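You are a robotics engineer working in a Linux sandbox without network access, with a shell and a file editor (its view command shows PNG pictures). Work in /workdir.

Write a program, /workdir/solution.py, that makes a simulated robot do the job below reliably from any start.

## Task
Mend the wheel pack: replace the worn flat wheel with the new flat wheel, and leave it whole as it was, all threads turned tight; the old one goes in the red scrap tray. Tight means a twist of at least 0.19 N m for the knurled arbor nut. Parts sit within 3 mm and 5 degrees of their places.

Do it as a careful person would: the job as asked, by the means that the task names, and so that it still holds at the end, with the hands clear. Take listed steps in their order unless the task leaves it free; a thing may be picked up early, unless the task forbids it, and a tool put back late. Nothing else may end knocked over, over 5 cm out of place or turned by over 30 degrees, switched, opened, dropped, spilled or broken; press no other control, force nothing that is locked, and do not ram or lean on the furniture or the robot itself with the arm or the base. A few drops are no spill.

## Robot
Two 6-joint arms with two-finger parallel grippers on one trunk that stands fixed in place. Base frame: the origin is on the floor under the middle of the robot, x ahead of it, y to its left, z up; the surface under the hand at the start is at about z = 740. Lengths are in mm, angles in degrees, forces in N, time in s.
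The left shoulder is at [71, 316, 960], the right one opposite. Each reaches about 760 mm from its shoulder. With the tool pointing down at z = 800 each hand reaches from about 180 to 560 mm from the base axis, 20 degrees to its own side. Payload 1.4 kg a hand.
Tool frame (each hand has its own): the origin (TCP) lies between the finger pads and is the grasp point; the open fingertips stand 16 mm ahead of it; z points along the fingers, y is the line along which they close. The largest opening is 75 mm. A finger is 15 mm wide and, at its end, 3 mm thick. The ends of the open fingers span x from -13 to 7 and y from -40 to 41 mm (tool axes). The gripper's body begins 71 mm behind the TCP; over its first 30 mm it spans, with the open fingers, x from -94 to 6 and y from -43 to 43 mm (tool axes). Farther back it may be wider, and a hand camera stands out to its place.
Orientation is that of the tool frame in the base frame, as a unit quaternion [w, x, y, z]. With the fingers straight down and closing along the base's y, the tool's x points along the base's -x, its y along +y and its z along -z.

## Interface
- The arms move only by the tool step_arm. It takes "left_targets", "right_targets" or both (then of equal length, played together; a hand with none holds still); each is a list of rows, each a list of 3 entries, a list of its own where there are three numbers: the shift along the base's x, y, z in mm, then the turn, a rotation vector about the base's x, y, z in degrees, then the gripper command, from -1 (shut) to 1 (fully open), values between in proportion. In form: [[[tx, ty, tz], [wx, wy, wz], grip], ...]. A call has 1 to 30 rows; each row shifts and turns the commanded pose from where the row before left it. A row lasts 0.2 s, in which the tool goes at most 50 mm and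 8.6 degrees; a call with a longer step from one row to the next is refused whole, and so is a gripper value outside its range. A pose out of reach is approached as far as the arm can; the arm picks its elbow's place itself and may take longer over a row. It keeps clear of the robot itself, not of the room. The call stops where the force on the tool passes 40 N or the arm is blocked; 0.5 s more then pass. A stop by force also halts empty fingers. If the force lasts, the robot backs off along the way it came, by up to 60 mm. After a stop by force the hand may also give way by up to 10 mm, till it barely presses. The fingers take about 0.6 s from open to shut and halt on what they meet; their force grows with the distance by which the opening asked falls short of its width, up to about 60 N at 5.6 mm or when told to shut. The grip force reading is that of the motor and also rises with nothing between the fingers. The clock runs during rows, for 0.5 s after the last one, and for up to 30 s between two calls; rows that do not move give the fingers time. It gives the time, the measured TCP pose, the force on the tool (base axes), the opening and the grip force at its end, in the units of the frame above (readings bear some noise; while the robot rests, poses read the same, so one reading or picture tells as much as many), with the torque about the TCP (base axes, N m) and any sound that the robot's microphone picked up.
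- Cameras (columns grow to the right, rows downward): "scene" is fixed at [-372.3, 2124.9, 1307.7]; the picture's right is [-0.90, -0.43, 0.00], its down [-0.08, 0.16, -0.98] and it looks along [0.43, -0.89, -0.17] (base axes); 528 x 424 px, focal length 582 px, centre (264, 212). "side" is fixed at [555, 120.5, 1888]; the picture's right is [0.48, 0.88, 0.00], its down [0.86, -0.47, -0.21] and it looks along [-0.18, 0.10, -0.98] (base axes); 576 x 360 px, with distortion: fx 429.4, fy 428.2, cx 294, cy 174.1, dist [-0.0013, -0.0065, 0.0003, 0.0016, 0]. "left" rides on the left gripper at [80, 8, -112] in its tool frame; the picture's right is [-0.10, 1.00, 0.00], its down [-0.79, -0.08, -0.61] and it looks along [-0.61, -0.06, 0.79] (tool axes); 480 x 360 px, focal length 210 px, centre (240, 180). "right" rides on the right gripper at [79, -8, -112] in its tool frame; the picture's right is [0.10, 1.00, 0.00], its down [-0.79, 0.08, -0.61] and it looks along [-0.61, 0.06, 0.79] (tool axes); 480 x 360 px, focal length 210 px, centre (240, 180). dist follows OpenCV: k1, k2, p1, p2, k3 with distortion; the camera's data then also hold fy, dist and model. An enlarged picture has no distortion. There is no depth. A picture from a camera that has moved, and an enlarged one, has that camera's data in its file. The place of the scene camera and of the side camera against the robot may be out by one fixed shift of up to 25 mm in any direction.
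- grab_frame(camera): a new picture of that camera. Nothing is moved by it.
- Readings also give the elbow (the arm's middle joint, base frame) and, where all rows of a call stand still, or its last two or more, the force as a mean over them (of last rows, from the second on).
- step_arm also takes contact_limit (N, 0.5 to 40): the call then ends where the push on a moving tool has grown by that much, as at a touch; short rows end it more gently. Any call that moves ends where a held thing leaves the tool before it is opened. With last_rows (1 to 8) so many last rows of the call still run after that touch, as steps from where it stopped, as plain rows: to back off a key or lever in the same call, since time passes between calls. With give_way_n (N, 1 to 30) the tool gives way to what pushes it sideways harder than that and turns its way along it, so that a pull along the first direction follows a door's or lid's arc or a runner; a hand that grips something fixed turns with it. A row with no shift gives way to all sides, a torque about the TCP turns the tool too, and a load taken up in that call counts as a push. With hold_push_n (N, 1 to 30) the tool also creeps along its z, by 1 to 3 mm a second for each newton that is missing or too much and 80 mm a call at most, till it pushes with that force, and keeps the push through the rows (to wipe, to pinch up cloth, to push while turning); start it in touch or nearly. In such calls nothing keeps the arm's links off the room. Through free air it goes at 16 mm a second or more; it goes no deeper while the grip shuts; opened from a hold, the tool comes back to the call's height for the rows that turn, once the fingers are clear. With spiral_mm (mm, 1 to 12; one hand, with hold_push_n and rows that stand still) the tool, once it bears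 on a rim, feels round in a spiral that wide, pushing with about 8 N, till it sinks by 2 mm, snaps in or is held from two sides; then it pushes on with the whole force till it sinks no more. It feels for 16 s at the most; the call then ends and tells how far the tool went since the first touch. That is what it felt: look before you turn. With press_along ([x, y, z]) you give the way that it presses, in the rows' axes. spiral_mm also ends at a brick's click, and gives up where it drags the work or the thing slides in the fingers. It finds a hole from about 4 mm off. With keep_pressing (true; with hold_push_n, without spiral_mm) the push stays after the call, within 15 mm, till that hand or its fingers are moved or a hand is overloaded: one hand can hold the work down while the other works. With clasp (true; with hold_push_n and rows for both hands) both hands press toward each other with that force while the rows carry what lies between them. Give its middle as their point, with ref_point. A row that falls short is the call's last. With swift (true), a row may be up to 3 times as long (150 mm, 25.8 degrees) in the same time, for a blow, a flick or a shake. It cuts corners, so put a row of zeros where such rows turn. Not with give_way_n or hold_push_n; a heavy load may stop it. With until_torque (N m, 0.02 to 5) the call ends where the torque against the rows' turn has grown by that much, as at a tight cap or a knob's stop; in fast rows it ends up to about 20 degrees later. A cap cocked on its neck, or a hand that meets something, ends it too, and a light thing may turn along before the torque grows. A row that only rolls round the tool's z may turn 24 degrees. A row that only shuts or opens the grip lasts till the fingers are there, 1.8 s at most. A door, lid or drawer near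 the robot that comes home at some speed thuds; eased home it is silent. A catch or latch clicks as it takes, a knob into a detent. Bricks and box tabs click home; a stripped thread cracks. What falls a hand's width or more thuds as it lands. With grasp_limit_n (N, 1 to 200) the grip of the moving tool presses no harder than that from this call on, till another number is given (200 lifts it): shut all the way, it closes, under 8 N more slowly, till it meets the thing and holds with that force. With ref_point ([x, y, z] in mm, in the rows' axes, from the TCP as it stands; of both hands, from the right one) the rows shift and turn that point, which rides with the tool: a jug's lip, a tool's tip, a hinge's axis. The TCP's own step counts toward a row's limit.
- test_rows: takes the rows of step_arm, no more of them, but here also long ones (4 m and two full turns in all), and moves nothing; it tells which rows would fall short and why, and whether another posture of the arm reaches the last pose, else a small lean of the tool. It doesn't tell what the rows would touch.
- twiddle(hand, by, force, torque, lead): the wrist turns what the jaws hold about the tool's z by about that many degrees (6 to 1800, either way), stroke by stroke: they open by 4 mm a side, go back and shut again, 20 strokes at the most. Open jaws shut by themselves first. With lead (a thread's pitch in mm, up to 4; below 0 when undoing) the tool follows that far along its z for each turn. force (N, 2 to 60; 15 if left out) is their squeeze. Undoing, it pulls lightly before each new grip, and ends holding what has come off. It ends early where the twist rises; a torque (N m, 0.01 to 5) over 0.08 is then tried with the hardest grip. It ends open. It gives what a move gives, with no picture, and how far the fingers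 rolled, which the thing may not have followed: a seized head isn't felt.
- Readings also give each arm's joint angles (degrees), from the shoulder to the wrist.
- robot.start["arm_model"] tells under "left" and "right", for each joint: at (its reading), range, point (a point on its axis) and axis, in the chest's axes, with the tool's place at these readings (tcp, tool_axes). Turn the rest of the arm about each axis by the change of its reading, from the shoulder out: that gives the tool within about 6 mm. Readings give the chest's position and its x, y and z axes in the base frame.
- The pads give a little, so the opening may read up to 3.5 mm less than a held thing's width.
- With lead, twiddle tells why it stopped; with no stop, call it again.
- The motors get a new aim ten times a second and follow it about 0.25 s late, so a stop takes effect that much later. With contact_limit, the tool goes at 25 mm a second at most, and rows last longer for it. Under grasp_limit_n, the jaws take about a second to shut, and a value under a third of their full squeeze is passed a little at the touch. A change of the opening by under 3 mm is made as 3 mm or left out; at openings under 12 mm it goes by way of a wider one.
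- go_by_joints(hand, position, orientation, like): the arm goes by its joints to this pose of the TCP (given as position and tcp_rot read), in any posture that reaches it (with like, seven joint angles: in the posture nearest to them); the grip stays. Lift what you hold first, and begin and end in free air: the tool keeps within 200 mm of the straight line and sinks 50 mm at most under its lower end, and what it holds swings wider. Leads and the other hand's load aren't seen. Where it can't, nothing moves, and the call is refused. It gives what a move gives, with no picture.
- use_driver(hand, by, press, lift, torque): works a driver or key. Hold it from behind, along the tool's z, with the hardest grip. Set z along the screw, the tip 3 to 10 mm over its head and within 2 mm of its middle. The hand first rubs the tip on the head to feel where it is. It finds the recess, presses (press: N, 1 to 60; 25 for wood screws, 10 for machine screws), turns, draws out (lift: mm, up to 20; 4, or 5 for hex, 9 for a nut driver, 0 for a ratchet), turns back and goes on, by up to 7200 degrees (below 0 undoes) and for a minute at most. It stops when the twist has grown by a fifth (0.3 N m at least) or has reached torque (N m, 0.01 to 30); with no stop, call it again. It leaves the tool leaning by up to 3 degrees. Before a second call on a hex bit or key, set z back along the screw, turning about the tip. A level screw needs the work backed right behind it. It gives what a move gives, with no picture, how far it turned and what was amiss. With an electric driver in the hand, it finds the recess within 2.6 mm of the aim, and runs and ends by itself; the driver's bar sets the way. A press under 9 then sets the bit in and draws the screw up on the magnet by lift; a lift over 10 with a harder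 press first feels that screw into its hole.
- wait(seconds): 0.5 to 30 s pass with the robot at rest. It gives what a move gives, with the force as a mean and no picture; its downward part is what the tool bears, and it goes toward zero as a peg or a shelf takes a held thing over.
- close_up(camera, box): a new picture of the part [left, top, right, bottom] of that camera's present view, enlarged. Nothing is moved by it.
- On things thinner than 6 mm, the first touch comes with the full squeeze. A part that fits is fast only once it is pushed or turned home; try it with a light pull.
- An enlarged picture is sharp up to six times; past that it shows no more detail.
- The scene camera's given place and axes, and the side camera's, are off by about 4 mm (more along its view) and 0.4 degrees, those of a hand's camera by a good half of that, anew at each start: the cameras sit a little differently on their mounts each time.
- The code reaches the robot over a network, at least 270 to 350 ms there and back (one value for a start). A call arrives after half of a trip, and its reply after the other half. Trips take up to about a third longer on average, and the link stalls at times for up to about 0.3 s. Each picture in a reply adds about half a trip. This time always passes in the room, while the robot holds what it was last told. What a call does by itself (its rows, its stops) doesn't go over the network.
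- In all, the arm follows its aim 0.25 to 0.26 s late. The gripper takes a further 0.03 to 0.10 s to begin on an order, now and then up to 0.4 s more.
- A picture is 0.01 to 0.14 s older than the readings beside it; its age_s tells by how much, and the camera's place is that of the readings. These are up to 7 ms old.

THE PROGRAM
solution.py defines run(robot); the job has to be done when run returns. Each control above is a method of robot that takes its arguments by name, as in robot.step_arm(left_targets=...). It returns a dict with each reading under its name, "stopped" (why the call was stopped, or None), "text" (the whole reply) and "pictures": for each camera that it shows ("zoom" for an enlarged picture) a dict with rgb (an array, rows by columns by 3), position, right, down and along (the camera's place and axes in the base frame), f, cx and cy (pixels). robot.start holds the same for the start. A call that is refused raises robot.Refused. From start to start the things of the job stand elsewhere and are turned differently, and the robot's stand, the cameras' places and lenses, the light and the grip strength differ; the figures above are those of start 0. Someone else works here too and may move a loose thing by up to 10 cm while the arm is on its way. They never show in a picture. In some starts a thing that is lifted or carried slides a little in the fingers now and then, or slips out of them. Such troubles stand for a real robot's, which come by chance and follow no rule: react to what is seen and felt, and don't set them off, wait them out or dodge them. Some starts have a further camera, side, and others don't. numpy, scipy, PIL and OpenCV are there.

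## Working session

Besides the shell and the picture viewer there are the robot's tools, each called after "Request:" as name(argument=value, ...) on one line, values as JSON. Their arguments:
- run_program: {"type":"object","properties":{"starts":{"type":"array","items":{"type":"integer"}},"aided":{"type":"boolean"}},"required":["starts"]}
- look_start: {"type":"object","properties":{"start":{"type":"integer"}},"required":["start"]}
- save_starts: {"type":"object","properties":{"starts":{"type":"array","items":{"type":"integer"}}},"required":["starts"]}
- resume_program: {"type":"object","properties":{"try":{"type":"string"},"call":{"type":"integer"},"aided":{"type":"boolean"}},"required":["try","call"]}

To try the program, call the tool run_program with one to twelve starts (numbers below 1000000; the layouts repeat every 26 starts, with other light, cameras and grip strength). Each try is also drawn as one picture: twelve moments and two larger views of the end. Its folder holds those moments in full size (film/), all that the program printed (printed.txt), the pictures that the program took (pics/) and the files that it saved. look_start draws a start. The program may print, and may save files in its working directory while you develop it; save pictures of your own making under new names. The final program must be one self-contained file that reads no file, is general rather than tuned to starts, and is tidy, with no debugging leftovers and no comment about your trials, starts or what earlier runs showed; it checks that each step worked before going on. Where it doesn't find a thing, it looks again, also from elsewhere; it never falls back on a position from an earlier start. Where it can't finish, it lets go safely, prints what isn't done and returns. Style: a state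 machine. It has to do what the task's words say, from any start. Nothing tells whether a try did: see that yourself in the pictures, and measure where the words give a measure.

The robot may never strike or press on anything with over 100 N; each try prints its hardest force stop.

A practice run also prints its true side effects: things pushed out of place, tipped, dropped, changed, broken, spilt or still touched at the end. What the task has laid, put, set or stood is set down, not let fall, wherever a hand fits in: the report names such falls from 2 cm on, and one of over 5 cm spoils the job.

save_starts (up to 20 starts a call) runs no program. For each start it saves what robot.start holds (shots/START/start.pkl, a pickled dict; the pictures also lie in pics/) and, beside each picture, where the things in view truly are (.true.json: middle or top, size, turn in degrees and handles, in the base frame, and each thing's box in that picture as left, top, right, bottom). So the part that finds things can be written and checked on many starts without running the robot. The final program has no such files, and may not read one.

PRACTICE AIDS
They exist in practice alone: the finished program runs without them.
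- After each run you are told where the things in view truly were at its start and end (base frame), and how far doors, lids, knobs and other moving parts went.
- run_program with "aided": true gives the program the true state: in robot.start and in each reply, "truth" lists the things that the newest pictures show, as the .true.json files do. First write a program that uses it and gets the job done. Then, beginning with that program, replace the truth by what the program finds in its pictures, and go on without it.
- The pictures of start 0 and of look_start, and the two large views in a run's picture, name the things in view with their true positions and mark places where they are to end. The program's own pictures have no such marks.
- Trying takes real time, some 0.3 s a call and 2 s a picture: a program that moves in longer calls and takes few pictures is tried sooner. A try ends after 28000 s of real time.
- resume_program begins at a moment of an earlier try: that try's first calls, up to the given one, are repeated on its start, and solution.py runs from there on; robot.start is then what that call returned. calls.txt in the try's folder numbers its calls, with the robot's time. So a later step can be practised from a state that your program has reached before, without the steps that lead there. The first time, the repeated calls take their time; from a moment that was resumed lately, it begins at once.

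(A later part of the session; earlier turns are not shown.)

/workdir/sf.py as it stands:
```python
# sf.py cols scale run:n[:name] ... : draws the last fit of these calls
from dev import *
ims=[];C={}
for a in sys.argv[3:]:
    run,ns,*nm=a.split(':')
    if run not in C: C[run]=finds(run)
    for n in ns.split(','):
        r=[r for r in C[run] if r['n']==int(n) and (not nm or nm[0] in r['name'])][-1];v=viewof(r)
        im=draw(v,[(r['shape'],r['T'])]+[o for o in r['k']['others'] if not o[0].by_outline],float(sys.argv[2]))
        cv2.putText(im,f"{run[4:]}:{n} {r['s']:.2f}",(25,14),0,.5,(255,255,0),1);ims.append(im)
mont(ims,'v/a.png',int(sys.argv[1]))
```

```bash
cd /workdir && cat src/30_vision.py src/35_table.py
```

```text
# --------------------------------------------------------------------------
# Vision: a shape's pose is found by laying its edges on those of a picture.
# --------------------------------------------------------------------------

# Cross-sections of a finger in tool axes: z, least x, greatest x, thickness.
FINGER = [(13, -5.5, 5.5, 3), (-15, -30, 6.5, 7.5), (-71, -84, 7.5, 31)]


def camera_of(picture):
    """The camera's pose as the arm's readings have it."""
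    return squared(pose(picture["position"], np.array([picture["right"], picture["down"], picture["along"]], float).T))


def best_of(fits):
    return max(fits, key=lambda fit: fit[1])


class View:
    """A picture of a hand camera, with the hand's readings beside it."""

    def __init__(self, picture, hand):
        self.rgb = np.asarray(picture["rgb"], np.uint8)
        self.height, self.width = self.rgb.shape[:2]
        self.f = float(picture["f"])
        self.centre = np.array([picture["cx"], picture["cy"]], float) - 0.5
        self.tool, self.camera, self.opening, self.wood = hand.pose, hand.pose @ hand.mount, hand.opening, hand.wood
        self.tone = cv2.GaussianBlur(self.rgb.astype(np.float32) + 25, (0, 0), 0.8)
        self.clear = self.clear_of_fingers()

    def pixels(self, points):
        """Where points given in the camera's axes lie in the picture."""
        return self.centre + self.f * points[..., :2] / np.maximum(points[..., 2:], 1.0)

    def project(self, points):
        return self.pixels(apply(inverse(self.camera), points))

    def clear_of_fingers(self):
        mask = np.ones((self.height, self.width), np.uint8)
        half = self.opening / 2
        solids = [[(x, y, z) for x in (-94, 12) for y in (-70, 70) for z in (-68, -110)]]
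        for side in (-1, 1):
            for pair in zip(FINGER, FINGER[1:]):
                solids.append([(x, side * y, z + 1.5) for z, x0, x1, thick in pair
                               for x in (x0 - 1, x1 + 1) for y in (half - 1.5, half + thick + 2)])
        for solid in solids:
            corners = np.clip(self.project(apply(self.tool, solid)), -9000, 9000)
            cv2.fillConvexPoly(mask, cv2.convexHull(corners.astype(np.int32)), 0)
        mask[:3] = mask[-3:] = mask[:, :3] = mask[:, -3:] = 0
        return mask.astype(bool)

    def is_clear(self, uv):
        u = np.clip(np.rint(uv[..., 0]), 0, self.width - 1).astype(int)
        v = np.clip(np.rint(uv[..., 1]), 0, self.height - 1).astype(int)
        return self.clear[v, u]

    def outline(self, shape, T, others):
        """The edge points of shape, at T in the camera's axes, that this picture can show; also their share of all."""
        eye = inverse(T)[:3, 3]
        points, tangents = shape.edges(eye, np.clip(5 * norm(eye) / self.f, 1.0, 4.0))
        P = apply(T, points)
        keep = self.is_clear(self.pixels(P)) & (P[:, 2] > 20)
        for other, where in others:
            back = inverse(where) @ self.camera
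            keep &= ~other.hides(apply(back, P), back[:3, 3], 1.0)
        return points[keep], tangents[keep], keep.sum() / max(len(keep), 1)

    def normals(self, T, points, tangents):
        P = apply(T, points)
        uv = self.pixels(P)
        along = unit(self.pixels(apply(T, points + 0.05 * tangents)) - uv)
        return P, uv, np.c_[-along[:, 1], along[:, 0]]

    def steps_across(self, uv, normal, reach):
        """Edges met along each normal: their offsets in pixels and their clearness from 0 to 1."""
        s = np.arange(-reach - 2, reach + 3, dtype=float)
        along = np.c_[normal[:, 1], -normal[:, 0]]
        line = uv[:, None] + s[None, :, None] * normal[:, None]
        profile = 0
        for k in (-3, -1.5, 0, 1.5, 3):
            at = (line + k * along[:, None]).astype(np.float32)
            profile = profile + cv2.remap(self.tone, at, None, cv2.INTER_LINEAR, borderMode=cv2.BORDER_REPLICATE) / 5
        g = norm(profile[:, 2:] - profile[:, :-2], axis=2) / 2
        a, b, c = g[:, :-2], g[:, 1:-1], g[:, 2:]
        peak = (b > a) & (b >= c) & self.is_clear(line[:, 2:-2])
        offset = s[2:-2] + np.clip(0.5 * (c - a) / np.maximum(2 * b - a - c, 1e-6), -0.5, 0.5)
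        contrast = norm(np.log(profile[:, 3:-1] / profile[:, 1:-3]), axis=2) / 2
        return offset, peak * contrast ** 2 / (contrast ** 2 + 0.05 ** 2)

    def refine(self, shape, T, prior, others, reaches, sway, slack):
        """Pulls the pose T onto the edges nearby. sway and slack are the doubt about prior's axes and place."""
        stiffness = np.diag(np.repeat([slack ** -2.0, sway ** -2.0], 3))
        if shape.is_round:
            stiffness[3:, 3:] += 100 * np.outer(prior[:3, 2], prior[:3, 2])
        for reach in reaches:
            points, tangents, _ = self.outline(shape, T, others)
            if len(points) < 20:
                break
            _, uv0, normal = self.normals(T, points, tangents)
            offset, strength = self.steps_across(uv0, normal, reach)
            rows = np.arange(len(points))
            for width in np.array([0.5, 0.4, 0.3, 0.25]) * reach:
                P = apply(T, points)
                gap = offset - np.sum((self.pixels(P) - uv0) * normal, 1)[:, None]
                pull = strength * np.exp(-0.5 * (gap / width) ** 2)
                best = pull.argmax(1)
                error, weight = gap[rows, best], pull[rows, best] / max(width, 1.5) ** 2
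                g = self.f / P[:, 2:] * np.c_[normal, -np.sum(normal * P[:, :2], 1) / P[:, 2]]
                J = np.c_[g, np.radians(np.cross(P - T[:3, 3], g))]
                off = np.r_[prior[:3, 3] - T[:3, 3], turn_vector(prior[:3, :3] @ T[:3, :3].T)]
                step = np.linalg.solve((J.T * weight) @ J + stiffness, J.T @ (weight * error) + stiffness @ off)
                T = pose(T[:3, 3] + step[:3], turn(step[3:]) @ T[:3, :3])
        return T

    def support(self, shape, T, others, play):
        """The share of the shape's edges that the picture bears out, to within about play (mm)."""
        points, tangents, shown = self.outline(shape, T, others)
        if len(points) < 20 or shape.is_round and angle_between(T[:3, 2], -T[:3, 3]) > 77:
            return 0.0
        P, uv, normal = self.normals(T, points, tangents)
        width = max(1.0, play * self.f / P[:, 2].mean())
        offset, strength = self.steps_across(uv, normal, int(2 * width) + 2)
        borne_out = (strength * np.exp(-0.5 * (offset / width) ** 2)).max(1).mean()
        return float(borne_out * shown / max(shown, shape.least_shown))

    @cached_property
    def edge_maps(self):
        """Half-size maps of how clearly an edge of each of eight directions passes nearby."""
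        small = np.log(cv2.resize(self.tone, None, fx=0.5, fy=0.5, interpolation=cv2.INTER_AREA))
        gx, gy = (cv2.Sobel(small, cv2.CV_32F, *d, scale=0.125) for d in ((1, 0), (0, 1)))
        xx, yy, xy = (gx * gx).sum(2), (gy * gy).sum(2), (gx * gy).sum(2)
        direction = 0.5 * np.arctan2(2 * xy, xx - yy)
        strength = (xx + yy) / (xx + yy + 0.1 ** 2) * self.clear[::2, ::2][:len(xx), :xx.shape[1]]
        maps = np.array([strength * np.cos(direction - k * np.pi / 8) ** 8 for k in range(8)])
        return np.array([cv2.GaussianBlur(m, (0, 0), 1.0) for m in maps - maps.mean(0)])

    def candidates(self, shape, T, others, span, count):
        """The likeliest poses within span (mm, across the line of sight) of T."""
        points, tangents, _ = self.outline(shape, T, others)
        if len(points) < 20:
            return []
        middle = apply(T, points).mean(0)
        n = int(np.clip(span * self.f / middle[2] / 2, 3, 60))
        pad = 2 * n + 40
        maps = np.pad(self.edge_maps, ((0, 0), (pad, pad), (pad, pad)))
        every = max(1, len(points) // 250)
        found = []
        for roll in (-4, 0, 4):
            for scale in (0.94, 1.0, 1.06):
                S = pose(middle * (scale - 1), turn(unit(middle) * roll)) @ T
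                _, uv, normal = self.normals(S, points[::every], tangents[::every])
                bins = np.rint(np.arctan2(normal[:, 1], normal[:, 0]) * 8 / np.pi).astype(int) % 8
                cells = np.clip(np.rint(uv / 2 - 0.25), -30, [self.width / 2 + 30, self.height / 2 + 30]).astype(int) + pad
                score = sum(maps[k, v - n:v + n + 1, u - n:u + n + 1] for k, (u, v) in zip(bins, cells))
                peaks = np.argwhere(score == ndimage.maximum_filter(score, 7))
                for v, u in sorted(peaks, key=lambda p: -score[tuple(p)])[:2]:
                    aim = middle + np.array([u - n, v - n, 0]) * 2 * middle[2] / self.f
                    found.append((score[v, u], pose(rotation=turn_onto(middle, aim)) @ S))
        return [S for _, S in sorted(found, key=lambda c: -c[0])[:count]]

    def find(self, shape, guess, span=0.0, others=(), sway=4.0, slack=20.0):
        """The pose of shape near guess, and how well the picture bears it out."""
        prior = squared(inverse(self.camera) @ guess)
        starts = [prior] + (self.candidates(shape, prior, others, span, 4) if span else [])
        fits = [self.refine(shape, T, prior, others, (12, 8, 5, 3), sway, max(slack, span)) for T in starts]
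        return best_of((self.camera @ T, self.support(shape, T, others, shape.play)) for T in fits)

    @cached_property
    def hsv(self):
        return cv2.split(cv2.cvtColor(self.rgb.astype(np.float32) / 255, cv2.COLOR_RGB2HSV))

    def tone_of_wood(self):
        """The hue, saturation and brightness that the table has in this camera."""
        hue, saturation, _ = self.hsv
        woody = (hue > 22) & (hue < 55) & (saturation > 0.25) & self.clear
        return [np.median(channel[woody]) for channel in self.hsv] if woody.mean() > 0.03 else self.wood

    def colour(self, name):
        """Which pixels have this colour."""
        (hue, saturation, value), wood = self.hsv, self.wood
        if name == "wood":
            return (hue > wood[0] - 13) & (hue < 66) & (saturation > 0.45 * wood[1]) & (value > 0.45 * wood[2])
        if name == "dark":
            return (value < 0.55 * wood[2]) & (saturation * value < 0.16) & ~(self.colour("green") & (saturation > 0.35))
        low, high, least = {"red": (-30, 14, 0.25), "brown": (8, wood[0] - 6, 0.3),
                            "green": (80, 175, 0.22), "blue": (190, 240, 0.35)}[name]
        return ((hue - low) % 360 < high - low) & (saturation > least) & (saturation * value > 0.04)

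    def sharp_edges(self):
        """Which pixels lie on the edges of things. Shadows and the table's grain are softer."""
        tone = np.log(self.tone)
        return norm(tone - cv2.GaussianBlur(tone, (0, 0), 2.5), axis=2) > 0.13

    def keep_outlines(self, colour):
        """From now on the only edges are the convex outlines of the patches of this colour."""
        patches = np.uint8(ndimage.binary_closing(cv2.medianBlur(np.uint8(self.colour(colour)), 5), iterations=2))
        for contour in cv2.findContours(patches, cv2.RETR_EXTERNAL, cv2.CHAIN_APPROX_SIMPLE)[-2]:
            cv2.fillConvexPoly(patches, cv2.convexHull(contour), 1)
        self.tone = cv2.GaussianBlur(np.dstack([np.float32(60 + 60 * patches)] * 3), (0, 0), 1.0)

    def sample(self, mask, points, others=()):
        """Whether each point shows in the mask, and whether it shows in the picture at all."""
        uv = self.project(points)
        shown = self.is_clear(uv) & (apply(inverse(self.camera), points)[:, 2] > 20)
        for other, where in others:
            back = inverse(where)
            shown &= ~other.hides(apply(back, points), apply(back, self.camera[:3, 3]), 3.0)
        u, v = np.rint(uv[shown]).astype(int).T
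        hit = np.zeros(len(points), bool)
        hit[shown] = mask[v, u]
        return hit, shown

    def has_colour(self, thing, T, others=()):
        if not thing.is_round:
            return True
        inner, outer, level = thing.band
        hit, shown = self.sample(self.colour(thing.colour), around(T, 0.35 * inner + 0.65 * outer, level, level), others)
        return hit.mean() >= max(0.4 * shown.mean(), 0.25)


# --------------------------------------------------------------------------
# A map of the table: where it is bare, and how high things stand on it.
# --------------------------------------------------------------------------

FINGER_ROOM = 35.0


def reshaped(cells, operation, depth, width):
    """A map's layer after a morphological operation with an ellipse of these radii (mm)."""
    size = [2 * int(radius / TableMap.CELL) + 1 for radius in (width, depth)]
    return cv2.morphologyEx(cells.astype(np.float32), operation, cv2.getStructuringElement(cv2.MORPH_ELLIPSE, size))


class TableMap:
    CELL = 4.0
    CORNER = np.array([120.0, -760.0])
    SIZE = (200, 380)

    def __init__(self):
        self.xy = self.CORNER + self.CELL * np.moveaxis(np.indices(self.SIZE), 0, -1)
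        self.top = np.zeros(self.SIZE, bool)    # the table's top, less a border
        self.bare = np.zeros(self.SIZE, bool)
        self.ground = np.ones(self.SIZE, bool)  # where a part can lie; elsewhere the room or a printed board shows
        self.unknown = np.zeros(self.SIZE)      # the heights of the things that aren't the job's

    def lay_out(self, view, mask, level, others):
        """The cells that show in the picture's mask at this height over the table, and those in view."""
        points = np.c_[self.xy.reshape(-1, 2), np.full(self.bare.size, TABLE + level)]
        hit, shown = view.sample(mask, points, others)
        shown &= norm(points - view.camera[:3, 3], axis=1) < 2.6 * (view.camera[2, 3] - TABLE)
        return (hit & shown).reshape(self.SIZE), shown.reshape(self.SIZE)

    def draw(self, views, things):
        """Draws what these views show, trusting the nearer one. An unknown thing counts as the taller, the wider it is."""
        bare, shown = map(np.array, zip(*(self.lay_out(view, view.colour("wood"), 0, things) for view in views)))
        distance = np.where(shown, [self.distance(view.camera[:3, 3]) for view in views], np.inf)
        clutter = ndimage.binary_opening((shown & ~bare & (distance < 1.25 * distance.min(0))).any(0), np.ones((3, 3)))
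        self.bare = shown.any(0) & ~clutter
        wide = np.argwhere(ndimage.binary_opening(self.bare, np.ones((3, 3)), iterations=12))
        if not len(wide):
            raise Setback("the table doesn't show")
        hull = cv2.fillConvexPoly(np.zeros(self.SIZE, np.uint8), cv2.convexHull(wide[:, ::-1].astype(np.int32)), 1) > 0
        self.top = ndimage.binary_erosion(hull, iterations=4)
        for thing, T in things:
            clutter &= self.distance(T[:3, 3]) > thing.radius + 20
        boards = reshaped(reshaped(clutter, cv2.MORPH_CLOSE, 16, 70), cv2.MORPH_OPEN, 110, 130) * self.top
        self.ground = ndimage.binary_dilation(hull, iterations=5) & (reshaped(boards, cv2.MORPH_DILATE, 8, 160) == 0)
        clutter = ndimage.binary_opening(clutter & self.top, np.ones((5, 5))) | (boards > 0)
        self.unknown = clutter * np.maximum(65, 2 * self.CELL * ndimage.distance_transform_edt(clutter))

    def distance(self, place):
        return norm(self.xy - place[:2], axis=2)

    def at(self, layer, points):
        cells = np.clip(np.rint((points[..., :2] - self.CORNER) / self.CELL), 0, np.array(self.SIZE) - 1).astype(int)
        return layer[cells[..., 0], cells[..., 1]]

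    def vacate(self, place, radius):
        """Marks as bare the place from which a thing was taken."""
        self.bare |= self.distance(place) < radius

    def room(self, things):
        """Each cell's distance from the nearest thing or edge of the table. Small things need room for the fingers."""
        free = self.bare & self.top & (self.heights(things, 8) == 0)
        room = ndimage.distance_transform_edt(free) * self.CELL
        for _, T in things:
            room = np.minimum(room, self.distance(T[:3, 3]) - FINGER_ROOM)
        return room

    def heights(self, things, berth, without=None):
        """How high things stand within berth of each cell."""
        heights = self.unknown
        for thing, T in things:
            if thing is without:
                continue
            local, radius = (self.xy - T[:2, 3]) @ T[:2, :2], self.distance(T[:3, 3])
            for _, high, r_low, r_high, _ in thing.cones:
                heights = np.maximum(heights, (high + max(0, T[2, 3] - TABLE)) * (radius < max(r_low, r_high)))
            for low, high in thing.boxes:
                heights = np.maximum(heights, high[2] * np.all((local > low[:2] - 2) & (local < high[:2] + 2), 2))
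        return reshaped(heights, cv2.MORPH_DILATE, berth, berth)

    def likely_places(self, view, thing, others, last=None):
        """The places where the view shows a band of the thing's colour and size, the likeliest first."""
        inner, outer, level = thing.band
        hit, shown = self.lay_out(view, view.colour(thing.colour), level, others)
        n = int((1.2 * outer + 30) / self.CELL)
        r = norm(np.indices((2 * n + 1, 2 * n + 1)) - n, axis=0) * self.CELL

        def share(low, high):
            ring = ((r >= low) & (r <= high)).astype(np.float32)
            hits, cells = (cv2.filter2D(m.astype(np.float32), -1, ring, borderType=cv2.BORDER_CONSTANT) for m in (hit, shown))
            return hits / np.maximum(cells, 0.5 * ring.sum() + 1)

        score = np.max([share(k * inner - 3, k * outer + 3) - share(k * outer + 14, k * outer + 28) - share(0, k * inner - 16)
                        for k in (0.88, 1.0, 1.16)], axis=0) * self.ground
        peaks = np.argwhere((score == ndimage.maximum_filter(score, 15)) & (score > 0.1))
        if last is not None:
            score = score - np.maximum(self.distance(last[:3, 3]), 100) / 400
        places = []
        for cell in sorted(map(tuple, peaks), key=lambda c: -score[c]):
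            if all(norm(self.xy[cell] - other) > 30 for other in places):
                places.append(self.xy[cell])
        return places
```

```bash
cd /workdir && cat src/40_hand.py; cat build.sh devtail.py exp_full.py exp_drop.py ed.py st.sh lg.sh
```

```text
# --------------------------------------------------------------------------
# One arm with its gripper and camera.
# --------------------------------------------------------------------------

FULL_OPENING = 75.0
READY_OPENING = 56.0
GRIP_FORCE = 50.0
FINGERTIP = np.array([5.5, 0.0, 13.0])
# Points on the underside of the fingers, the gripper's body and the camera, in tool axes.
FINGER_POINTS = np.array([(x, side * y, z) for side in (-1, 1) for z, back, y in
                          ((13, -6, 31), (-15, -30, 36), (-45, -55, 48), (-71, -94, 58), (-71, -94, 20))
                          for x in np.linspace(back, 6, 4)])
CAMERA_POINTS = np.array([(x, y, z) for x, z in ((40, -112), (70, -98), (98, -104), (116, -126)) for y in (-26, 0, 26)])


class Arm:
    """Tells from the arm's model which poses it reaches."""

    STRAIGHTEST_ELBOW = 24.0

    def __init__(self, model, chest):
        self.home, self.limits = np.array(model["at"], float), np.array(model["range"], float)
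        self.points, self.axes = apply(chest, model["point"]), np.array(model["axis"], float) @ chest[:3, :3].T
        self.tool = squared(chest @ pose(model["tcp"], np.array(model["tool_axes"], float).T))
        self.moving = [i for i, axis in enumerate(self.axes) if norm(axis) > 0.5]
        self.base = self.points[0]

    def forward(self, angles):
        """The tool's pose, and how it changes with each joint."""
        T, hinges = np.eye(4), []
        for i in self.moving:
            hinges.append((T[:3, :3] @ self.axes[i], apply(T, self.points[i])))
            R = turn(unit(self.axes[i]) * (angles[i] - self.home[i]))
            T = T @ pose(self.points[i] - R @ self.points[i], R)
        T = T @ self.tool
        axes, points = (np.array(column) for column in zip(*hinges))
        return T, np.c_[np.cross(axes, T[:3, 3] - points), 200 * axes].T

    def margin(self, goal):
        """The degrees that the tightest joint has left at this pose; below 0 where it is out of reach."""
        angles = np.array([0.0, 40, 0, 90, 50, 90, 0])
        for _ in range(25):
            T, J = self.forward(angles)
            error = np.r_[goal[:3, 3] - T[:3, 3], 200 * cv2.Rodrigues(goal[:3, :3] @ T[:3, :3].T)[0].ravel()]
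            if norm(error) < 0.3:
                left = np.minimum(angles - self.limits[:, 0], self.limits[:, 1] - angles)[self.moving]
                return min(left.min(), angles[3] - self.STRAIGHTEST_ELBOW)
            step = np.degrees(np.linalg.solve(J.T @ J + 25 * np.eye(len(self.moving)), J.T @ error))
            angles[self.moving] += step * min(1.0, 25 / np.abs(step).max())
            angles = np.clip(angles, self.limits[:, 0], self.limits[:, 1])
        return -1.0


class Hand:
    """Poses here are the readings corrected by what the hand's camera last showed."""

    def __init__(self, robot, side):
        start = robot.start
        self.robot, self.side = robot, side
        self.arm = Arm(start["arm_model"][side], pose(start["chest position"], np.array(start["chest axes"], float).T))
        self.outward = 1.0 if side == "left" else -1.0
        self.shift, self.twist = np.zeros(3), np.eye(3)
        self.jaws = FULL_OPENING
        self.part = self.in_hand = None
        self.note(start)
        self.aim = self.read
        self.mount = self.given_mount = inverse(self.read) @ camera_of(start["pictures"][side])
        self.wood = (35.0, 0.5, 0.75)
        self.lens = View(start["pictures"][side], self)

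    def note(self, reply):
        w, x, y, z = reply[self.side + "_tcp_rot"]
        self.read = pose(reply[self.side + "_position"], Rotation.from_quat([x, y, z, w]).as_matrix())
        self.opening = reply[self.side + "_grip_width"]
        self.torque = reply[self.side + "_torque"][2]

    def corrected(self, T):
        return pose(T[:3, 3] + self.shift, self.twist @ T[:3, :3])

    def uncorrected(self, T):
        return pose(T[:3, 3] - self.shift, self.twist.T @ T[:3, :3])

    @property
    def pose(self):
        return self.corrected(self.read)

    @property
    def lag(self):
        """How far the tool stands from where it was told to go."""
        return self.read[:3, 3] - self.aim[:3, 3]

    @property
    def held(self):
        """The pose of the held part."""
        return self.pose @ self.in_hand

    @property
    def grips_hub(self):
        return self.jaws == 0 and 32 < self.opening < 44

    @property
    def load(self):
        """The held part with its pose, as a list of the things that block the camera's sight."""
        return [(self.part, self.held)] if self.part else []

    def margin(self, goal):
        """The joints' margin, both by the readings and as the arm truly stands."""
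        return min(self.arm.margin(self.uncorrected(goal)), self.arm.margin(goal))

    def bearing(self, T):
        """The heading from the shoulder to T."""
        return np.degrees(np.arctan2(T[1, 3] - self.arm.base[1], T[0, 3] - self.arm.base[0]))

    def underside(self):
        points = [FINGER_POINTS, CAMERA_POINTS]
        if self.part:
            points += [around(self.in_hand, share * self.part.radius, 0, 0) for share in (0.1, 0.5, 1.0)]
        return np.vstack(points)

    def trim(self, seen, known):
        """Corrects the readings so that a thing seen at one pose lies at its known one."""
        true = squared(known @ inverse(seen) @ self.pose)
        self.shift, self.twist = true[:3, 3] - self.read[:3, 3], true[:3, :3] @ self.read[:3, :3].T

    def level_by(self, seen):
        """Corrects the readings by a thing that lies flat on the table, and gives that thing's pose."""
        R, tool = turn_onto(seen[:3, 2], UP), self.pose[:3, 3]
        known = standing(tool + R @ (seen[:3, 3] - tool)) @ pose(rotation=R @ seen[:3, :3])
        self.trim(seen, known)
        return known

    def take_bearing(self, seen, known):
        """Corrects the readings, their heading too, by a thing that lies flat at a known place some way off."""
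        seen, tool = self.level_by(seen), self.pose[:3, 3]
        R = turn_onto(*((T[:3, 3] - tool) * [1, 1, 0] for T in (seen, known)))
        if norm(turn_vector(R)) < 10 and apart(seen, known) < 45:
            self.trim(seen, pose(known[:3, 3], R @ seen[:3, :3]))

    def row(self, shift=(0, 0, 0), rotation=(0, 0, 0)):
        return [[float(s) for s in shift], [float(r) for r in rotation], 2 * self.jaws / FULL_OPENING - 1]

    def send(self, rows, **options):
        """Plays the rows. Tells whether the twist that was asked for ended them."""
        for first in range(0, len(rows), 30):
            batch = rows[first:first + 30]
            reply = self.robot.step_arm(**{self.side + "_targets": batch}, **options)
            self.note(reply)
            for shift, rotation, _ in batch:
                self.aim = stepped(self.aim, shift, rotation)
            stopped = reply["stopped"] or ("out of reach" if "out of reach" in reply["text"] else None)
            if stopped:
                self.aim = self.read
            if self.part and (not self.grips_hub or "left the tool" in (stopped or "")):
                raise Setback(f"the {self.part.name} slipped out of the {self.side} hand")
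            if stopped and "until_torque" in options and "torque" in stopped:
                return True
            if stopped:
                raise Setback(f"the {self.side} hand didn't get there: {stopped}")
        return False

    def move(self, *goals, step=30.0, swing=8.3, first=0, fine=False, **options):
        """Goes through the goals on straight lines, after first rows in which only the jaws move.

        A fine move also makes up for the lag that friction has left.
        """
        rows, here = [self.row()] * first, self.aim
        if fine:
            here = shifted(here, np.clip(self.lag, -4, 4))
        for goal in map(self.uncorrected, goals):
            shift, rotation = way_between(here, goal)
            for left in range(int(max(1, np.ceil(norm(shift) / step), np.ceil(norm(rotation) / swing))), 0, -1):
                shift, rotation = np.round(np.array(way_between(here, goal)) / left, 1)
                rows.append(self.row(shift, rotation))
                here = stepped(here, shift, rotation)
        return self.send(rows, **options)

    def shut(self):
        """Shuts the jaws. Tells whether they hold something as wide as a hub."""
        self.jaws = 0.0
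        self.send([self.row()] * 2, grasp_limit_n=GRIP_FORCE)
        return self.grips_hub

    def let_go(self):
        """Takes the strain off the arm, then opens the jaws."""
        self.move(self.pose)
        self.part, self.jaws = None, READY_OPENING
        self.send([self.row()] * 2)

    def pulls_free(self):
        """Whether what the jaws grip follows a light pull upward."""
        gripped = self.pose
        self.move(shifted(gripped, UP * 8), step=2)
        return self.pose[2, 3] - gripped[2, 3] > 4.5

    def look(self, points=None, border=0.0):
        """A picture, enlarged round these points if any are given."""
        if points is None:
            picture = self.robot.grab_frame(camera=self.side)["pictures"][self.side]
        else:
            size = np.array([self.lens.width, self.lens.height])
            P = apply(inverse(self.pose @ self.mount), points)
            uv = np.clip(self.lens.pixels(np.vstack([P - [border, border, 0], P + [border, border, 0]])), 0, size)
            half = size / 2 * np.clip((np.ptp(uv, axis=0) / size).max(), 1 / 6, 1)
            middle = np.clip((uv.min(0) + uv.max(0)) / 2, half, size - half)
            box = [int(round(c)) for c in np.r_[middle - half, middle + half]]
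            picture = self.robot.close_up(camera=self.side, box=box)["pictures"]["zoom"]
        self.read = camera_of(picture) @ inverse(self.given_mount)
        return View(picture, self)

    def look_at(self, shape, guess, span):
        points, _ = shape.edges((inverse(guess) @ self.pose @ self.mount)[:3, 3], 6.0)
        return self.look(apply(guess, points), span + 2)

    def find_own_fingers(self):
        """Learns how the camera sits on its mount from where it sees the fingertips."""
        half = self.opening / 2 + 12
        view = self.look(apply(self.pose, [(5, y, z) for y in (-half, half) for z in (-25, 24)]))
        view.clear[3:-3, 3:-3] = True
        seen, support = view.find(fingers_at(self.opening), self.pose, span=7, sway=0.2, slack=3)
        if support < 0.65 or norm(seen[:3, 3] - self.pose[:3, 3]) > 14:
            return False
        self.mount = inverse(seen) @ view.camera
        return True

    def study_load(self):
        """Measures how the part sits in the fingers, in which it may have slid or tipped."""
        for span, tips in ((5, [0]), (14, [0, -14, 14, -28, 28])):
            view, hub = self.look_at(self.part, self.held, span), self.pose @ pose(FINGERTIP * UP)
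            guesses = [hub @ pose(rotation=turn([0, tip, 0])) @ inverse(hub) @ self.held for tip in tips]
            seen, support = best_of(view.find(self.part, guess, span, sway=span) for guess in guesses)
            if support > self.part.good_fit:
                self.in_hand = inverse(self.pose) @ seen
                return
        raise Setback(f"the {self.part.name} can't be made out in the fingers")


#!/bin/bash
# build.sh [exp.py]: development build with recorder; without argument the final file
cd /workdir
if [ -n "$1" ]; then cat src/0*.py src/[1-8]*.py devtail.py $1 > solution.py; else cat src/*.py > solution.py; fi
python3 -m py_compile solution.py; date
# ---- development recorder
import pickle as _pk, time as _time
np.set_printoptions(precision=2,suppress=True,linewidth=200)
_LF=open('log.txt','w')
def _p(*a):
    print(*a,file=_LF);_LF.flush()
class _Rec:
    def __init__(s,r): s.r=r; s.start=r.start; s.Refused=r.Refused; s.n=0; s.m=0; s.truth=r.start.get('truth'); s.t=0
    def __getattr__(s,k):
        def f(**a):
            s.m+=1
            if s.m>_CAP[0]: raise RuntimeError('dev cap')
            t0=_time.time(); o=getattr(s.r,k)(**a); s.n+=1; _TM[k]=_TM.get(k,np.zeros(2))+[1,_time.time()-t0]
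            if o.get('truth'): s.truth=o['truth']
            if 'time' in o:
                s.t=o['time']
                h='right' if 'right_targets' in a or a.get('hand')=='right' else 'left'
                rows=a.get(h+'_targets',[])
                tot=(np.sum([r[0] for r in rows],0).round(1),np.sum([r[1] for r in rows],0).round(1)) if rows else ('','')
                ex=[l for l in o['text'].split('\n') if not l.startswith(('time','left_','right_','chest','left joints','right joints'))]
                _p(f'#{s.n} t{s.t:.0f} {k[:4]} {h[0]} n{len(rows)}',*tot,{x:y for x,y in a.items() if 'targets' not in x} or '','->',o[h+'_position'],'F',o[h+'_contact_force'],'T',o[h+'_torque'],'w',o[h+'_grip_width'],o[h+'_finger_force'],o['stopped'] or '',ex or '')
            return o
        return f
_CAP=[1000];_REC=[None];_TM={}
_find0=View.find
_LOG=open('finds.pkl','wb')
def _find(self,shape,guess,span=0.0,others=(),**k):
    T,s=_find0(self,shape,guess,span,others,**k)
    if _QUIET[0] and span>8: return T,s
    n=_REC[0].n
    _p(f'  @{n} find {getattr(shape,"name","fingers")} span {span} s={s:.2f} at',T[:3,3],'d',T[:3,3]-guess[:3,3],'rot',turn_vector(T[:3,:3]@guess[:3,:3].T))
    _pk.dump(dict(n=n,png=cv2.imencode('.png',self.rgb,[cv2.IMWRITE_PNG_COMPRESSION,1])[1],f=self.f,centre=self.centre,camera=self.camera,tool=self.tool,opening=self.opening,wood=self.wood,shape=shape.__dict__,guess=guess,T=T,s=s,k=dict(k,span=span,others=[(o.__dict__,w) for o,w in others]),truth=_REC[0].truth),_LOG);_LOG.flush()
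    return T,s
View.find=_find
_QUIET=[False]
_rec0=Job.recognise
def _recognise(self,hand,thing,guesses,span):
    _QUIET[0]=len(guesses)>1
    try: return _rec0(self,hand,thing,guesses,span)
    finally: _QUIET[0]=False
Job.recognise=_recognise
def _logged(name):
    f=getattr(Job,name)
    def g(self,*a,**k):
        _p(f'== {name} (call {_REC[0].n}, cpu {_time.process_time():.0f})',[p.name for p in self.stack],[h.part.name for h in self.hands if h.part])
        _pk.dump((_REC[0].n,name,_state(self)),_ST);_ST.flush()
        try: return f(self,*a,**k)
        except Exception as e:
            _p('!! ',name,repr(e));raise
    g.__name__=name
    setattr(Job,name,g)
_ST=open('states.pkl','wb')
_ALL={t.name:t for t in MENDED_PACK+[WORN,TRAY]}
def _enc(v):
    if isinstance(v,Thing): return ('thing',v.name)
    if isinstance(v,Hand): return ('hand',v.side)
    if isinstance(v,TableMap): return ('table',v.__dict__)
    if isinstance(v,View): return ('view',v.__dict__)
    if isinstance(v,Arm): return ('arm',v.__dict__)
    if isinstance(v,list): return ('list',[_enc(x) for x in v])
    if isinstance(v,set): return ('set',[_enc(x) for x in v])
    if isinstance(v,dict): return ('dict',[(_enc(k),_enc(x)) for k,x in v.items()])
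    return ('raw',v)
def _state(J):
    import zlib
    return zlib.compress(_pk.dumps(dict(job={k:_enc(v) for k,v in J.__dict__.items() if k!='robot'},hands=[{k:_enc(v) for k,v in h.__dict__.items() if k not in('robot','lens')} for h in J.hands],lens=[(h.lens.width,h.lens.height,h.lens.f,h.lens.centre) for h in J.hands])),1)
def _restore(robot,blob):
    import zlib
    d=_pk.loads(zlib.decompress(blob));H={s:Hand.__new__(Hand) for s in('left','right')}
    def dec(e):
        t,v=e
        if t=='thing': return _ALL[v]
        if t=='hand': return H[v]
        if t in('table','view','arm'):
            c=dict(table=TableMap,view=View,arm=Arm)[t];o=c.__new__(c);o.__dict__.update(v);return o
        if t=='list': return [dec(x) for x in v]
        if t=='set': return {dec(x) for x in v}
        if t=='dict': return {dec(k):dec(x) for k,x in v}
        return v
    for h,hd,l in zip(H.values(),d['hands'],d['lens']):
        h.__dict__.update({k:dec(v) for k,v in hd.items()});h.robot=robot
        h.lens=View.__new__(View);h.lens.width,h.lens.height,h.lens.f,h.lens.centre=l
    J=Job.__new__(Job);J.__dict__.update({k:dec(v) for k,v in d['job'].items()});J.robot=robot
    return J
for _n in 'survey unscrew pull_off set_down scrap pick_up slip_on start_thread screw_on tighten inspect recover trace give_up report'.split():
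    if hasattr(Job,_n): _logged(_n)
def _cu(robot,cam,X,r):
    p=robot.start['pictures'][cam] if cam in robot.start.get('pictures',{}) else robot.grab_frame(camera=cam)['pictures'][cam]
    robot.start.setdefault('pictures',{})[cam]=p
    d=np.array(X,float)-p['position'];z=d@p['along']
    uv=np.array([p['cx']+p['f']*(d@p['right'])/z,p['cy']+p['f']*(d@p['down'])/z]); h=r*p['f']/z
    H,W=p['rgb'].shape[:2]
    return robot.close_up(camera=cam,box=[max(0,int(uv[0]-h*1.25)),max(0,int(uv[1]-h)),min(W,int(uv[0]+h*1.25)),min(H,int(uv[1]+h))])
def _tr(*names):
    for t in _REC[0].truth or []:
        if any(n in t['name'] for n in names) and 'centre' in t: _p('    TRUE',t['name'],t['centre'],t['yaw'],t['tilt'],t['foot_top_z'],{k:v for k,v in t.items() if k not in('name','centre','yaw','tilt','foot_top_z','size')} or '')
_tl0=Job.top_level
def _tl(self):
    v=_tl0(self);_p('    level',round(float(v),1));_tr(self.stack[-1].name);return v
Job.top_level=_tl
_send0=Hand.send
def _send(self,rows,**k):
    try: return _send0(self,rows,**k)
    finally: _p('      lag',self.lag,turn_vector(self.read[:3,:3]@self.aim[:3,:3].T))
Hand.send=_send
_sl0=Hand.study_load
def _sl(self):
    _sl0(self);_tr(self.part.name)
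Hand.study_load=_sl
_hc0=View.has_colour
def _hc(self,thing,T,others=()):
    ok=_hc0(self,thing,T,others)
    if thing.is_round:
        inner, outer, level = thing.band
        hit, shown = self.sample(self.colour(thing.colour), around(T, 0.35 * inner + 0.65 * outer, level, level), others)
        _p('    colour',thing.colour,hit.sum()//2,shown.sum()//2)
    return ok
View.has_colour=_hc
_look0=Hand.look
_VW=open('views.pkl','wb')
def _look(self,points=None,border=0.0):
    v=_look0(self,points,border)
    if points is None:
        _pk.dump(dict(n=_REC[0].n,png=cv2.imencode('.png',v.rgb,[cv2.IMWRITE_PNG_COMPRESSION,1])[1],f=v.f,centre=v.centre,camera=v.camera,tool=v.tool,opening=v.opening,wood=v.wood,truth=_REC[0].truth),_VW);_VW.flush()
    return v
Hand.look=_look
def run(robot):
    robot=_REC[0]=_Rec(robot);J=Job(robot)
    try: J.run(J.survey)
    finally: _p(_TM,'cpu',_time.process_time())
import sys as _sys
_send1=Hand.send
_RNG=[None]
def _dsend(self,rows,**k):
    if self.part and len(rows)>=6 and _sys._getframe(2).f_code.co_name=='travel' and _RNG[0].random()<0.3:
        i=int(_RNG[0].integers(1,len(rows)));rows=[list(r) for r in rows[:i+1]]
        rows[i][2]=2*48/75-1
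        rows+=[[[0,0,0],[0,0,0],2*48/75-1],[[0,0,0],[0,0,0],-1]]
        _p('DROP',self.part.name,i);print('Test drop')
    return _send1(self,rows,**k)
Hand.send=_dsend
def run(robot):
    _RNG[0]=np.random.default_rng(int(np.asarray(robot.start['pictures']['left']['rgb']).sum()))
    robot=_REC[0]=_Rec(robot);J=Job(robot)
    try: J.run(J.survey)
    finally: _p(_TM,'cpu',_time.process_time())
_print=print
def print(*a,**k):
    if 'file' in k or a[0].startswith(('Done','Not done')): _print(*a,**k)
def rep(f,old,new):
    p='/workdir/src/'+f;s=open(p).read();assert s.count(old)==1,(s.count(old),old);open(p,'w').write(s.replace(old,new))
def between(f,a,b,new):
    p='/workdir/src/'+f;s=open(p).read();assert s.count(a)==1,(s.count(a),a);i=s.index(a);j=s.index(b,i+1) if b else len(s);open(p,'w').write(s[:i]+new+s[j:])
J='50_job.py';H='40_hand.py';M='35_table.py';V='30_vision.py';S='20_shapes.py';G='10_geometry.py'
#!/bin/bash
# st.sh run : the states of a run on one line
grep -E "^(==|!!)" runs/$1/log.txt | sed -E "s/== (\w+) \(call ([0-9]+).*\] \[(.*)\]/\1@\2:\3/; s/ wheel//g; s/knurled arbor //g; s/thick //g; s/ flat//g; s/'//g; s/Setback//" | uniq | tr '\n' ' '; echo
#!/bin/bash
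# lg.sh run from to : compact log between call numbers
python3 - "$@" <<'PY'
import sys,re
run,a,b=sys.argv[1],int(sys.argv[2]),int(sys.argv[3]);n=0;out=''
for l in open(f'/workdir/runs/{run}/log.txt'):
    m=re.match(r'\s*[#@](\d+)',l)
    if m:n=int(m[1])
    if a<=n<=b:
        l=re.sub(r'\s+',' ',l).replace('[ ','[').replace(' ]',']').replace(',','').replace(' step ',' ').replace('knurled arbor ','').replace(' wheel','').replace("'",'').replace('grasp_limit_n','g').replace('[0. 0. 0.]','0').strip()
        out+=(' ' if l.startswith(('lag','level','TRUE','colour')) else '\n')+l
print(out)
PY
```

```bash
cd /workdir && for r in runs/017_* runs/018_*; do echo -n "$r "; grep -E '^#' $r/log.txt | tail -1 | cut -c1-20; done; ./st.sh 018_start131 | cut -c1-2500; ./st.sh 018_start140 | cut -c1-3000
```

```text
runs/017_start104 #510 t858 step r n9 
runs/017_start106 #523 t905 step r n9 
runs/017_start107 #566 t936 step r n9 
runs/017_start108 #512 t849 step r n9 
runs/017_start111 #534 t917 step r n9 
runs/017_start112 #521 t903 step r n11
runs/017_start119 #582 t965 step r n9 
runs/017_start122 #492 t872 step r n9 
runs/017_start123 #523 t901 step r n9 
runs/017_start125 #527 t860 step r n9 
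runs/017_start127 #487 t820 step r n10
runs/017_start129 #513 t881 step r n9 
runs/018_start130 #583 t914 step r n8 
runs/018_start131 #728 t1214 step r n6
runs/018_start133 #572 t917 step r n9 
runs/018_start134 #997 t1322 step r n1
runs/018_start136 #579 t1004 step r n9
runs/018_start138 #609 t1017 step r n1
runs/018_start140 #515 t807 step r n6 
runs/018_start141 #7039 t11559 step l 
runs/018_start142 #1030 t1634 step l n
runs/018_start145 #5229 t8462 step l n
runs/018_start148 #508 t892 step r n9 
runs/018_start150 #800 t1208 step l n1
survey@0: unscrew@45: set_down@123:nut pull_off@134: set_down@145:dish pull_off@156: set_down@167:spacer pull_off@178: set_down@189:bevel pull_off@200: set_down@211:worn pick_up@221: scrap@233:worn !!  scrap (the worn slipped out of the right hand) recover@234:worn trace@236: pick_up@238: set_down@249:new pick_up@259: slip_on@271:new pick_up@299: slip_on@310:bevel pick_up@335: slip_on@344:spacer pick_up@366: slip_on@377:dish !!  slip_on (the dish slipped out of the left hand) recover@378:dish trace@381: pick_up@383: slip_on@394:dish !!  slip_on (the dish slipped out of the left hand) recover@395:dish trace@397: pick_up@401: slip_on@412:dish pick_up@434: slip_on@445:nut !!  slip_on (the nut slipped out of the left hand) recover@446:nut trace@449: pick_up@451: slip_on@462:nut start_thread@483:nut screw_on@488: tighten@549: pick_up@554: !!  pick_up (the worn is out of reach) recover@554: survey@555: pick_up@583: !!  pick_up (the worn is out of reach) recover@583: survey@583: pick_up@607: !!  pick_up (the worn is out of reach) recover@607: survey@607: pick_up@630: !!  pick_up (the worn is out of reach) recover@630: survey@630: pick_up@657: !!  pick_up (the worn is out of reach) recover@657: survey@657: pick_up@680: !!  pick_up (the worn is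 out of reach) recover@680: survey@680: pick_up@707: !!  pick_up (the worn is out of reach) recover@707: survey@707: pick_up@730: !!  pick_up (the worn is out of reach) recover@730: give_up@730: report@730: 
survey@0: unscrew@44: set_down@115:nut !!  set_down (the nut slipped out of the left hand) recover@116:nut trace@118: pull_off@124: set_down@135:dish pull_off@146: set_down@161:spacer pull_off@172: set_down@183:bevel pull_off@194: set_down@205:worn pick_up@215: scrap@227:worn !!  scrap (the worn slipped out of the right hand) recover@228:worn trace@230: pick_up@232: pick_up@238: scrap@249:worn !!  scrap (the worn slipped out of the right hand) recover@250:worn trace@252: pick_up@254: slip_on@266:new pick_up@294: slip_on@305:bevel pick_up@327: slip_on@338:spacer pick_up@360: slip_on@371:dish pick_up@393: !!  pick_up (no hold on the nut) recover@399: pick_up@400: !!  pick_up (no hold on the nut) recover@417: !!  recover ("the left hand didnt get there: stopped in row 4 (left hand): the held thing left the tool; the commanded pose is now the measured one") recover@418: survey@419: pick_up@436: !!  pick_up (no hold on the nut) recover@442: pick_up@443: !!  pick_up (no hold on the nut) recover@449: pick_up@450: !!  pick_up (no hold on the nut) recover@456: survey@457: pick_up@474: !!  pick_up (no hold on the nut) recover@491: pick_up@492: !!  pick_up (no hold on the nut) recover@498: !!  recover ("the left hand didnt get there: stopped in row 4 (left hand): the held thing left the tool; the commanded pose is now the measured one") recover@499: survey@500: give_up@517: report@517: 
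```

```bash
cd /workdir && ./lg.sh 018_start140 393 418 | cut -c1-260; rm -f v/a.png; python3 sf.py 3 1 018_start140:395,397,399,403,407,411
```

```text
@393 find pack span 8 s=0.72 at [454.05 414.69 741.01] d [0.05 -0.57 1.01] rot [-0.01 0.27 -0.15] colour red 11 11 level 93.0 TRUE dish [453.0 415.0 841.0] -89.0 0 [833.0 849.0]
== pick_up (call 393 cpu 63) [new flat bevel thick spacer dish] []
#394 t632 l n7 [-80. -1.2 -45.9] [0. -2.2 -11.2] -> [370.3 417.9 830.9] F [-0.4 -0.2 1.9] T [-0.01 0.08 0.02] w 56.1 0.1 lag [1. 0.1 2.2] [0.07 0.09 0.34]
@395 find nut span 45 s=0.69 at [372.87 420.89 739.78] d [-0.78 5.04 -0.22] rot [-0.03 -0.29 -0.]
@395 find nut span 8 s=0.69 at [372.87 420.9 739.77] d [0. 0. -0.01] rot [0.01 0.02 0.] colour dark 12 12
#396 t634 l n5 [-1.2 5.1 -43.2] [-0.1 -0.3 0.] -> [369.1 422.0 787.4] F [-2.2 -1.1 1.8] T [0.03 0.07 0.03] w 56.1 0.0 lag [1. -0.9 1.9] [0.28 0.04 -0.11]
@397 find nut span 10 s=0.77 at [372.25 421.46 739.41] d [-0.21 0.53 -0.59] rot [0.07 0.8 0.] colour dark 12 12
#398 t637 l n3 [0.4 0.5 -21.6] [0.1 0.8 0.1] -> [371.8 417.5 770.5] F [-8.5 -0.7 17.3] T [-0.4 -1.23 -0.22] w 56.1 0.0 lag [3.3 -5.9 6.6] [-1.61 -1.5 -1.06]
@399 find nut span 6 s=0.79 at [372.78 420.53 738.44] d [-0.07 -0.87 -1.56] rot [0.47 0.24 -0.] colour dark 11 12
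!! pick_up Setback(no hold on the nut)
== recover (call 399 cpu 64) [new flat bevel thick spacer dish] []
#400 t640 l n7 [3.7 -6.7 37.9] [-1.9 -1.5 -1.1] -> [371.4 416.9 801.3] F [1.7 -0.3 -2.0] T [0.06 -0.01 -0.02] w 56.1 0.1 lag [-0.8 0.2 -0.5] [0.05 0.1 -0.]
== pick_up (call 400 cpu 64) [new flat bevel thick spacer dish] []
#401 t642 l n4 [-3.6 6.3 24.5] [2.9 2.1 -13.1] -> [368.4 424.4 827.0] F [-3.4 -1.7 0.8] T [0.01 -0.02 0.1] w 56.1 0.1 lag [-0.2 1.4 0.7] [0.08 0.03 0.02]
@402 find nut span 45 s=0.69 at [374.92 420.6 741.86] d [2.03 0.3 1.86] rot [-0.64 -1.3 -0.]
@402 find nut span 8 s=0.69 at [374.92 420.6 741.85] d [0. -0. -0.01] rot [-0.02 -0.01 -0.] colour dark 12 12
#403 t644 l n5 [0.1 1.3 -41.2] [-0.7 -1.3 -0.1] -> [369.2 423.9 786.7] F [0.7 -0.4 1.0] T [0.0 0.06 0.05] w 56.1 0.0 lag [0.5 -0.4 1.6] [0.15 0.21 -0.13]
@404 find nut span 10 s=0.78 at [372.89 421.9 739.88] d [-0.16 0.35 -0.12] rot [0.45 0.66 -0.] colour dark 12 12
#405 t646 l n3 [0.4 0. -21.1] [0.4 0.7 0.] -> [369.5 426.3 766.2] F [-3.2 1.3 2.9] T [-0.05 -0.1 0.01] w 56.1 0.5 lag [0.4 2. 2.2] [0.64 -0.34 0.16]
@406 find nut span 6 s=0.82 at [373.47 419.52 739.95] d [0.08 -2.05 -0.05] rot [-0.2 0.11 0.] colour dark 10 12
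#407 t649 l n1 [0.1 -3.8 -3.5] [-0.2 0.1 0.] -> [370.3 426.6 764.2] F [-9.8 1.5 11.2] T [-0.1 -1.35 0.06] w 56.6 4.2 lag [1.1 6.1 3.7] [1.42 -0.26 0.27]
@408 find nut span 6 s=0.81 at [373.5 418.68 739.05] d [-0.02 -0.92 -0.95] rot [-0.13 0.11 0.] colour dark 12 12
#409 t651 l n1 [-0.7 -3. -2.2] [-0.1 0.1 0.] -> [371.1 426.7 762.7] F [-13.4 0.8 15.7] T [0.04 -1.64 -0.11] w 56.6 4.8 lag [2.6 9.2 4.4] [1.99 -0.99 0.6]
@410 find nut span 6 s=0.80 at [373.87 418.75 739.74] d [0.33 0.03 -0.26] rot [-0.02 0.03 0.] colour dark 12 12
#411 t652 l n1 [-1.5 0. -0.6] 0 -> [371.3 426.9 762.4] F [-7.1 3.0 14.0] T [0.0 -1.56 0.0] w 56.6 4.8 lag [4.3 9.4 4.7] [2.11 -1. 0.62]
@412 find nut span 6 s=0.80 at [373.47 418.46 740.09] d [-0.4 -0.3 0.09] rot [0.03 0. 0.] colour dark 12 12
#413 t654 l n1 [-1.9 -0.3 0.1] 0 -> [371.5 427.2 762.6] F [-2.4 4.0 7.7] T [-0.01 -0.75 0.05] w 56.6 4.3 lag [6.4 10. 4.8] [2.29 -1.49 0.65]
@414 find nut span 6 s=0.80 at [373.3 418.76 740.47] d [-0.18 0.31 0.47] rot [0.02 0.03 0.] colour dark 12 12
#415 t656 l n1 [-0.1 0.3 0.5] 0 -> [371.5 427.2 762.6] F [-1.9 2.8 8.2] T [-0.04 -0.81 0.08] w 56.6 5.4 lag [6.5 9.7 4.3] [2.29 -1.49 0.65]
@416 find nut span 6 s=0.80 at [373.45 418.79 739.96] d [0.15 0.04 -0.04] rot [0.02 -0.08 -0.] colour dark 12 12
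#417 t658 l n1 [0.1 0. -0.1] [0.1 0. 0.] -> [371.5 427.2 762.6] F [-3.2 3.1 8.1] T [-0.08 -0.79 0.14] w 56.6 5.4 lag [6.4 9.7 4.4] [2.19 -1.49 0.65]
!! pick_up Setback(no hold on the nut)
== recover (call 417 cpu 66) [new flat bevel thick spacer dish] []
#418 t660 l n8 [6.4 9.7 44.5] [2.2 -1.5 0.7] -> [366.1 423.4 773.6] F [1.1 1.5 -0.5] T [-0.05 -0.02 0.0] w 56.1 0.1 stopped in row 4 (left hand): the held thing left the tool; the commanded pose is now the measured one [stopped in row 4 (left hand): the held t
!! recover Setback("the left hand didnt get there: stopped in row 4 (left hand): the held thing left the tool; the commanded pose is now the measured one")
== recover (call 418 cpu 66) [new flat bevel thick spacer dish] []Traceback (most recent call last):
  File "/workdir/sf.py", line 8, in <module>
    r=[r for r in C[run] if r['n']==int(n) and (not nm or nm[0] in r['name'])][-1];v=viewof(r)
      ~~~~~~~~~~~~~~~~~~~~~~~~~~~~~~~~~~~~~~~~~~~~~~~~~~~~~~~~~~~~~~~~~~~~~~~~^^^^
IndexError: list index out of range
```

View /workdir/v/a.png

```text
The path /workdir/v/a.png does not exist. Please provide a valid path.
```

```bash
cd /workdir && rm -f v/a.png; python3 sf.py 3 1 018_start140:395,397,399,402,406,412
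```

```text
(no output)
```

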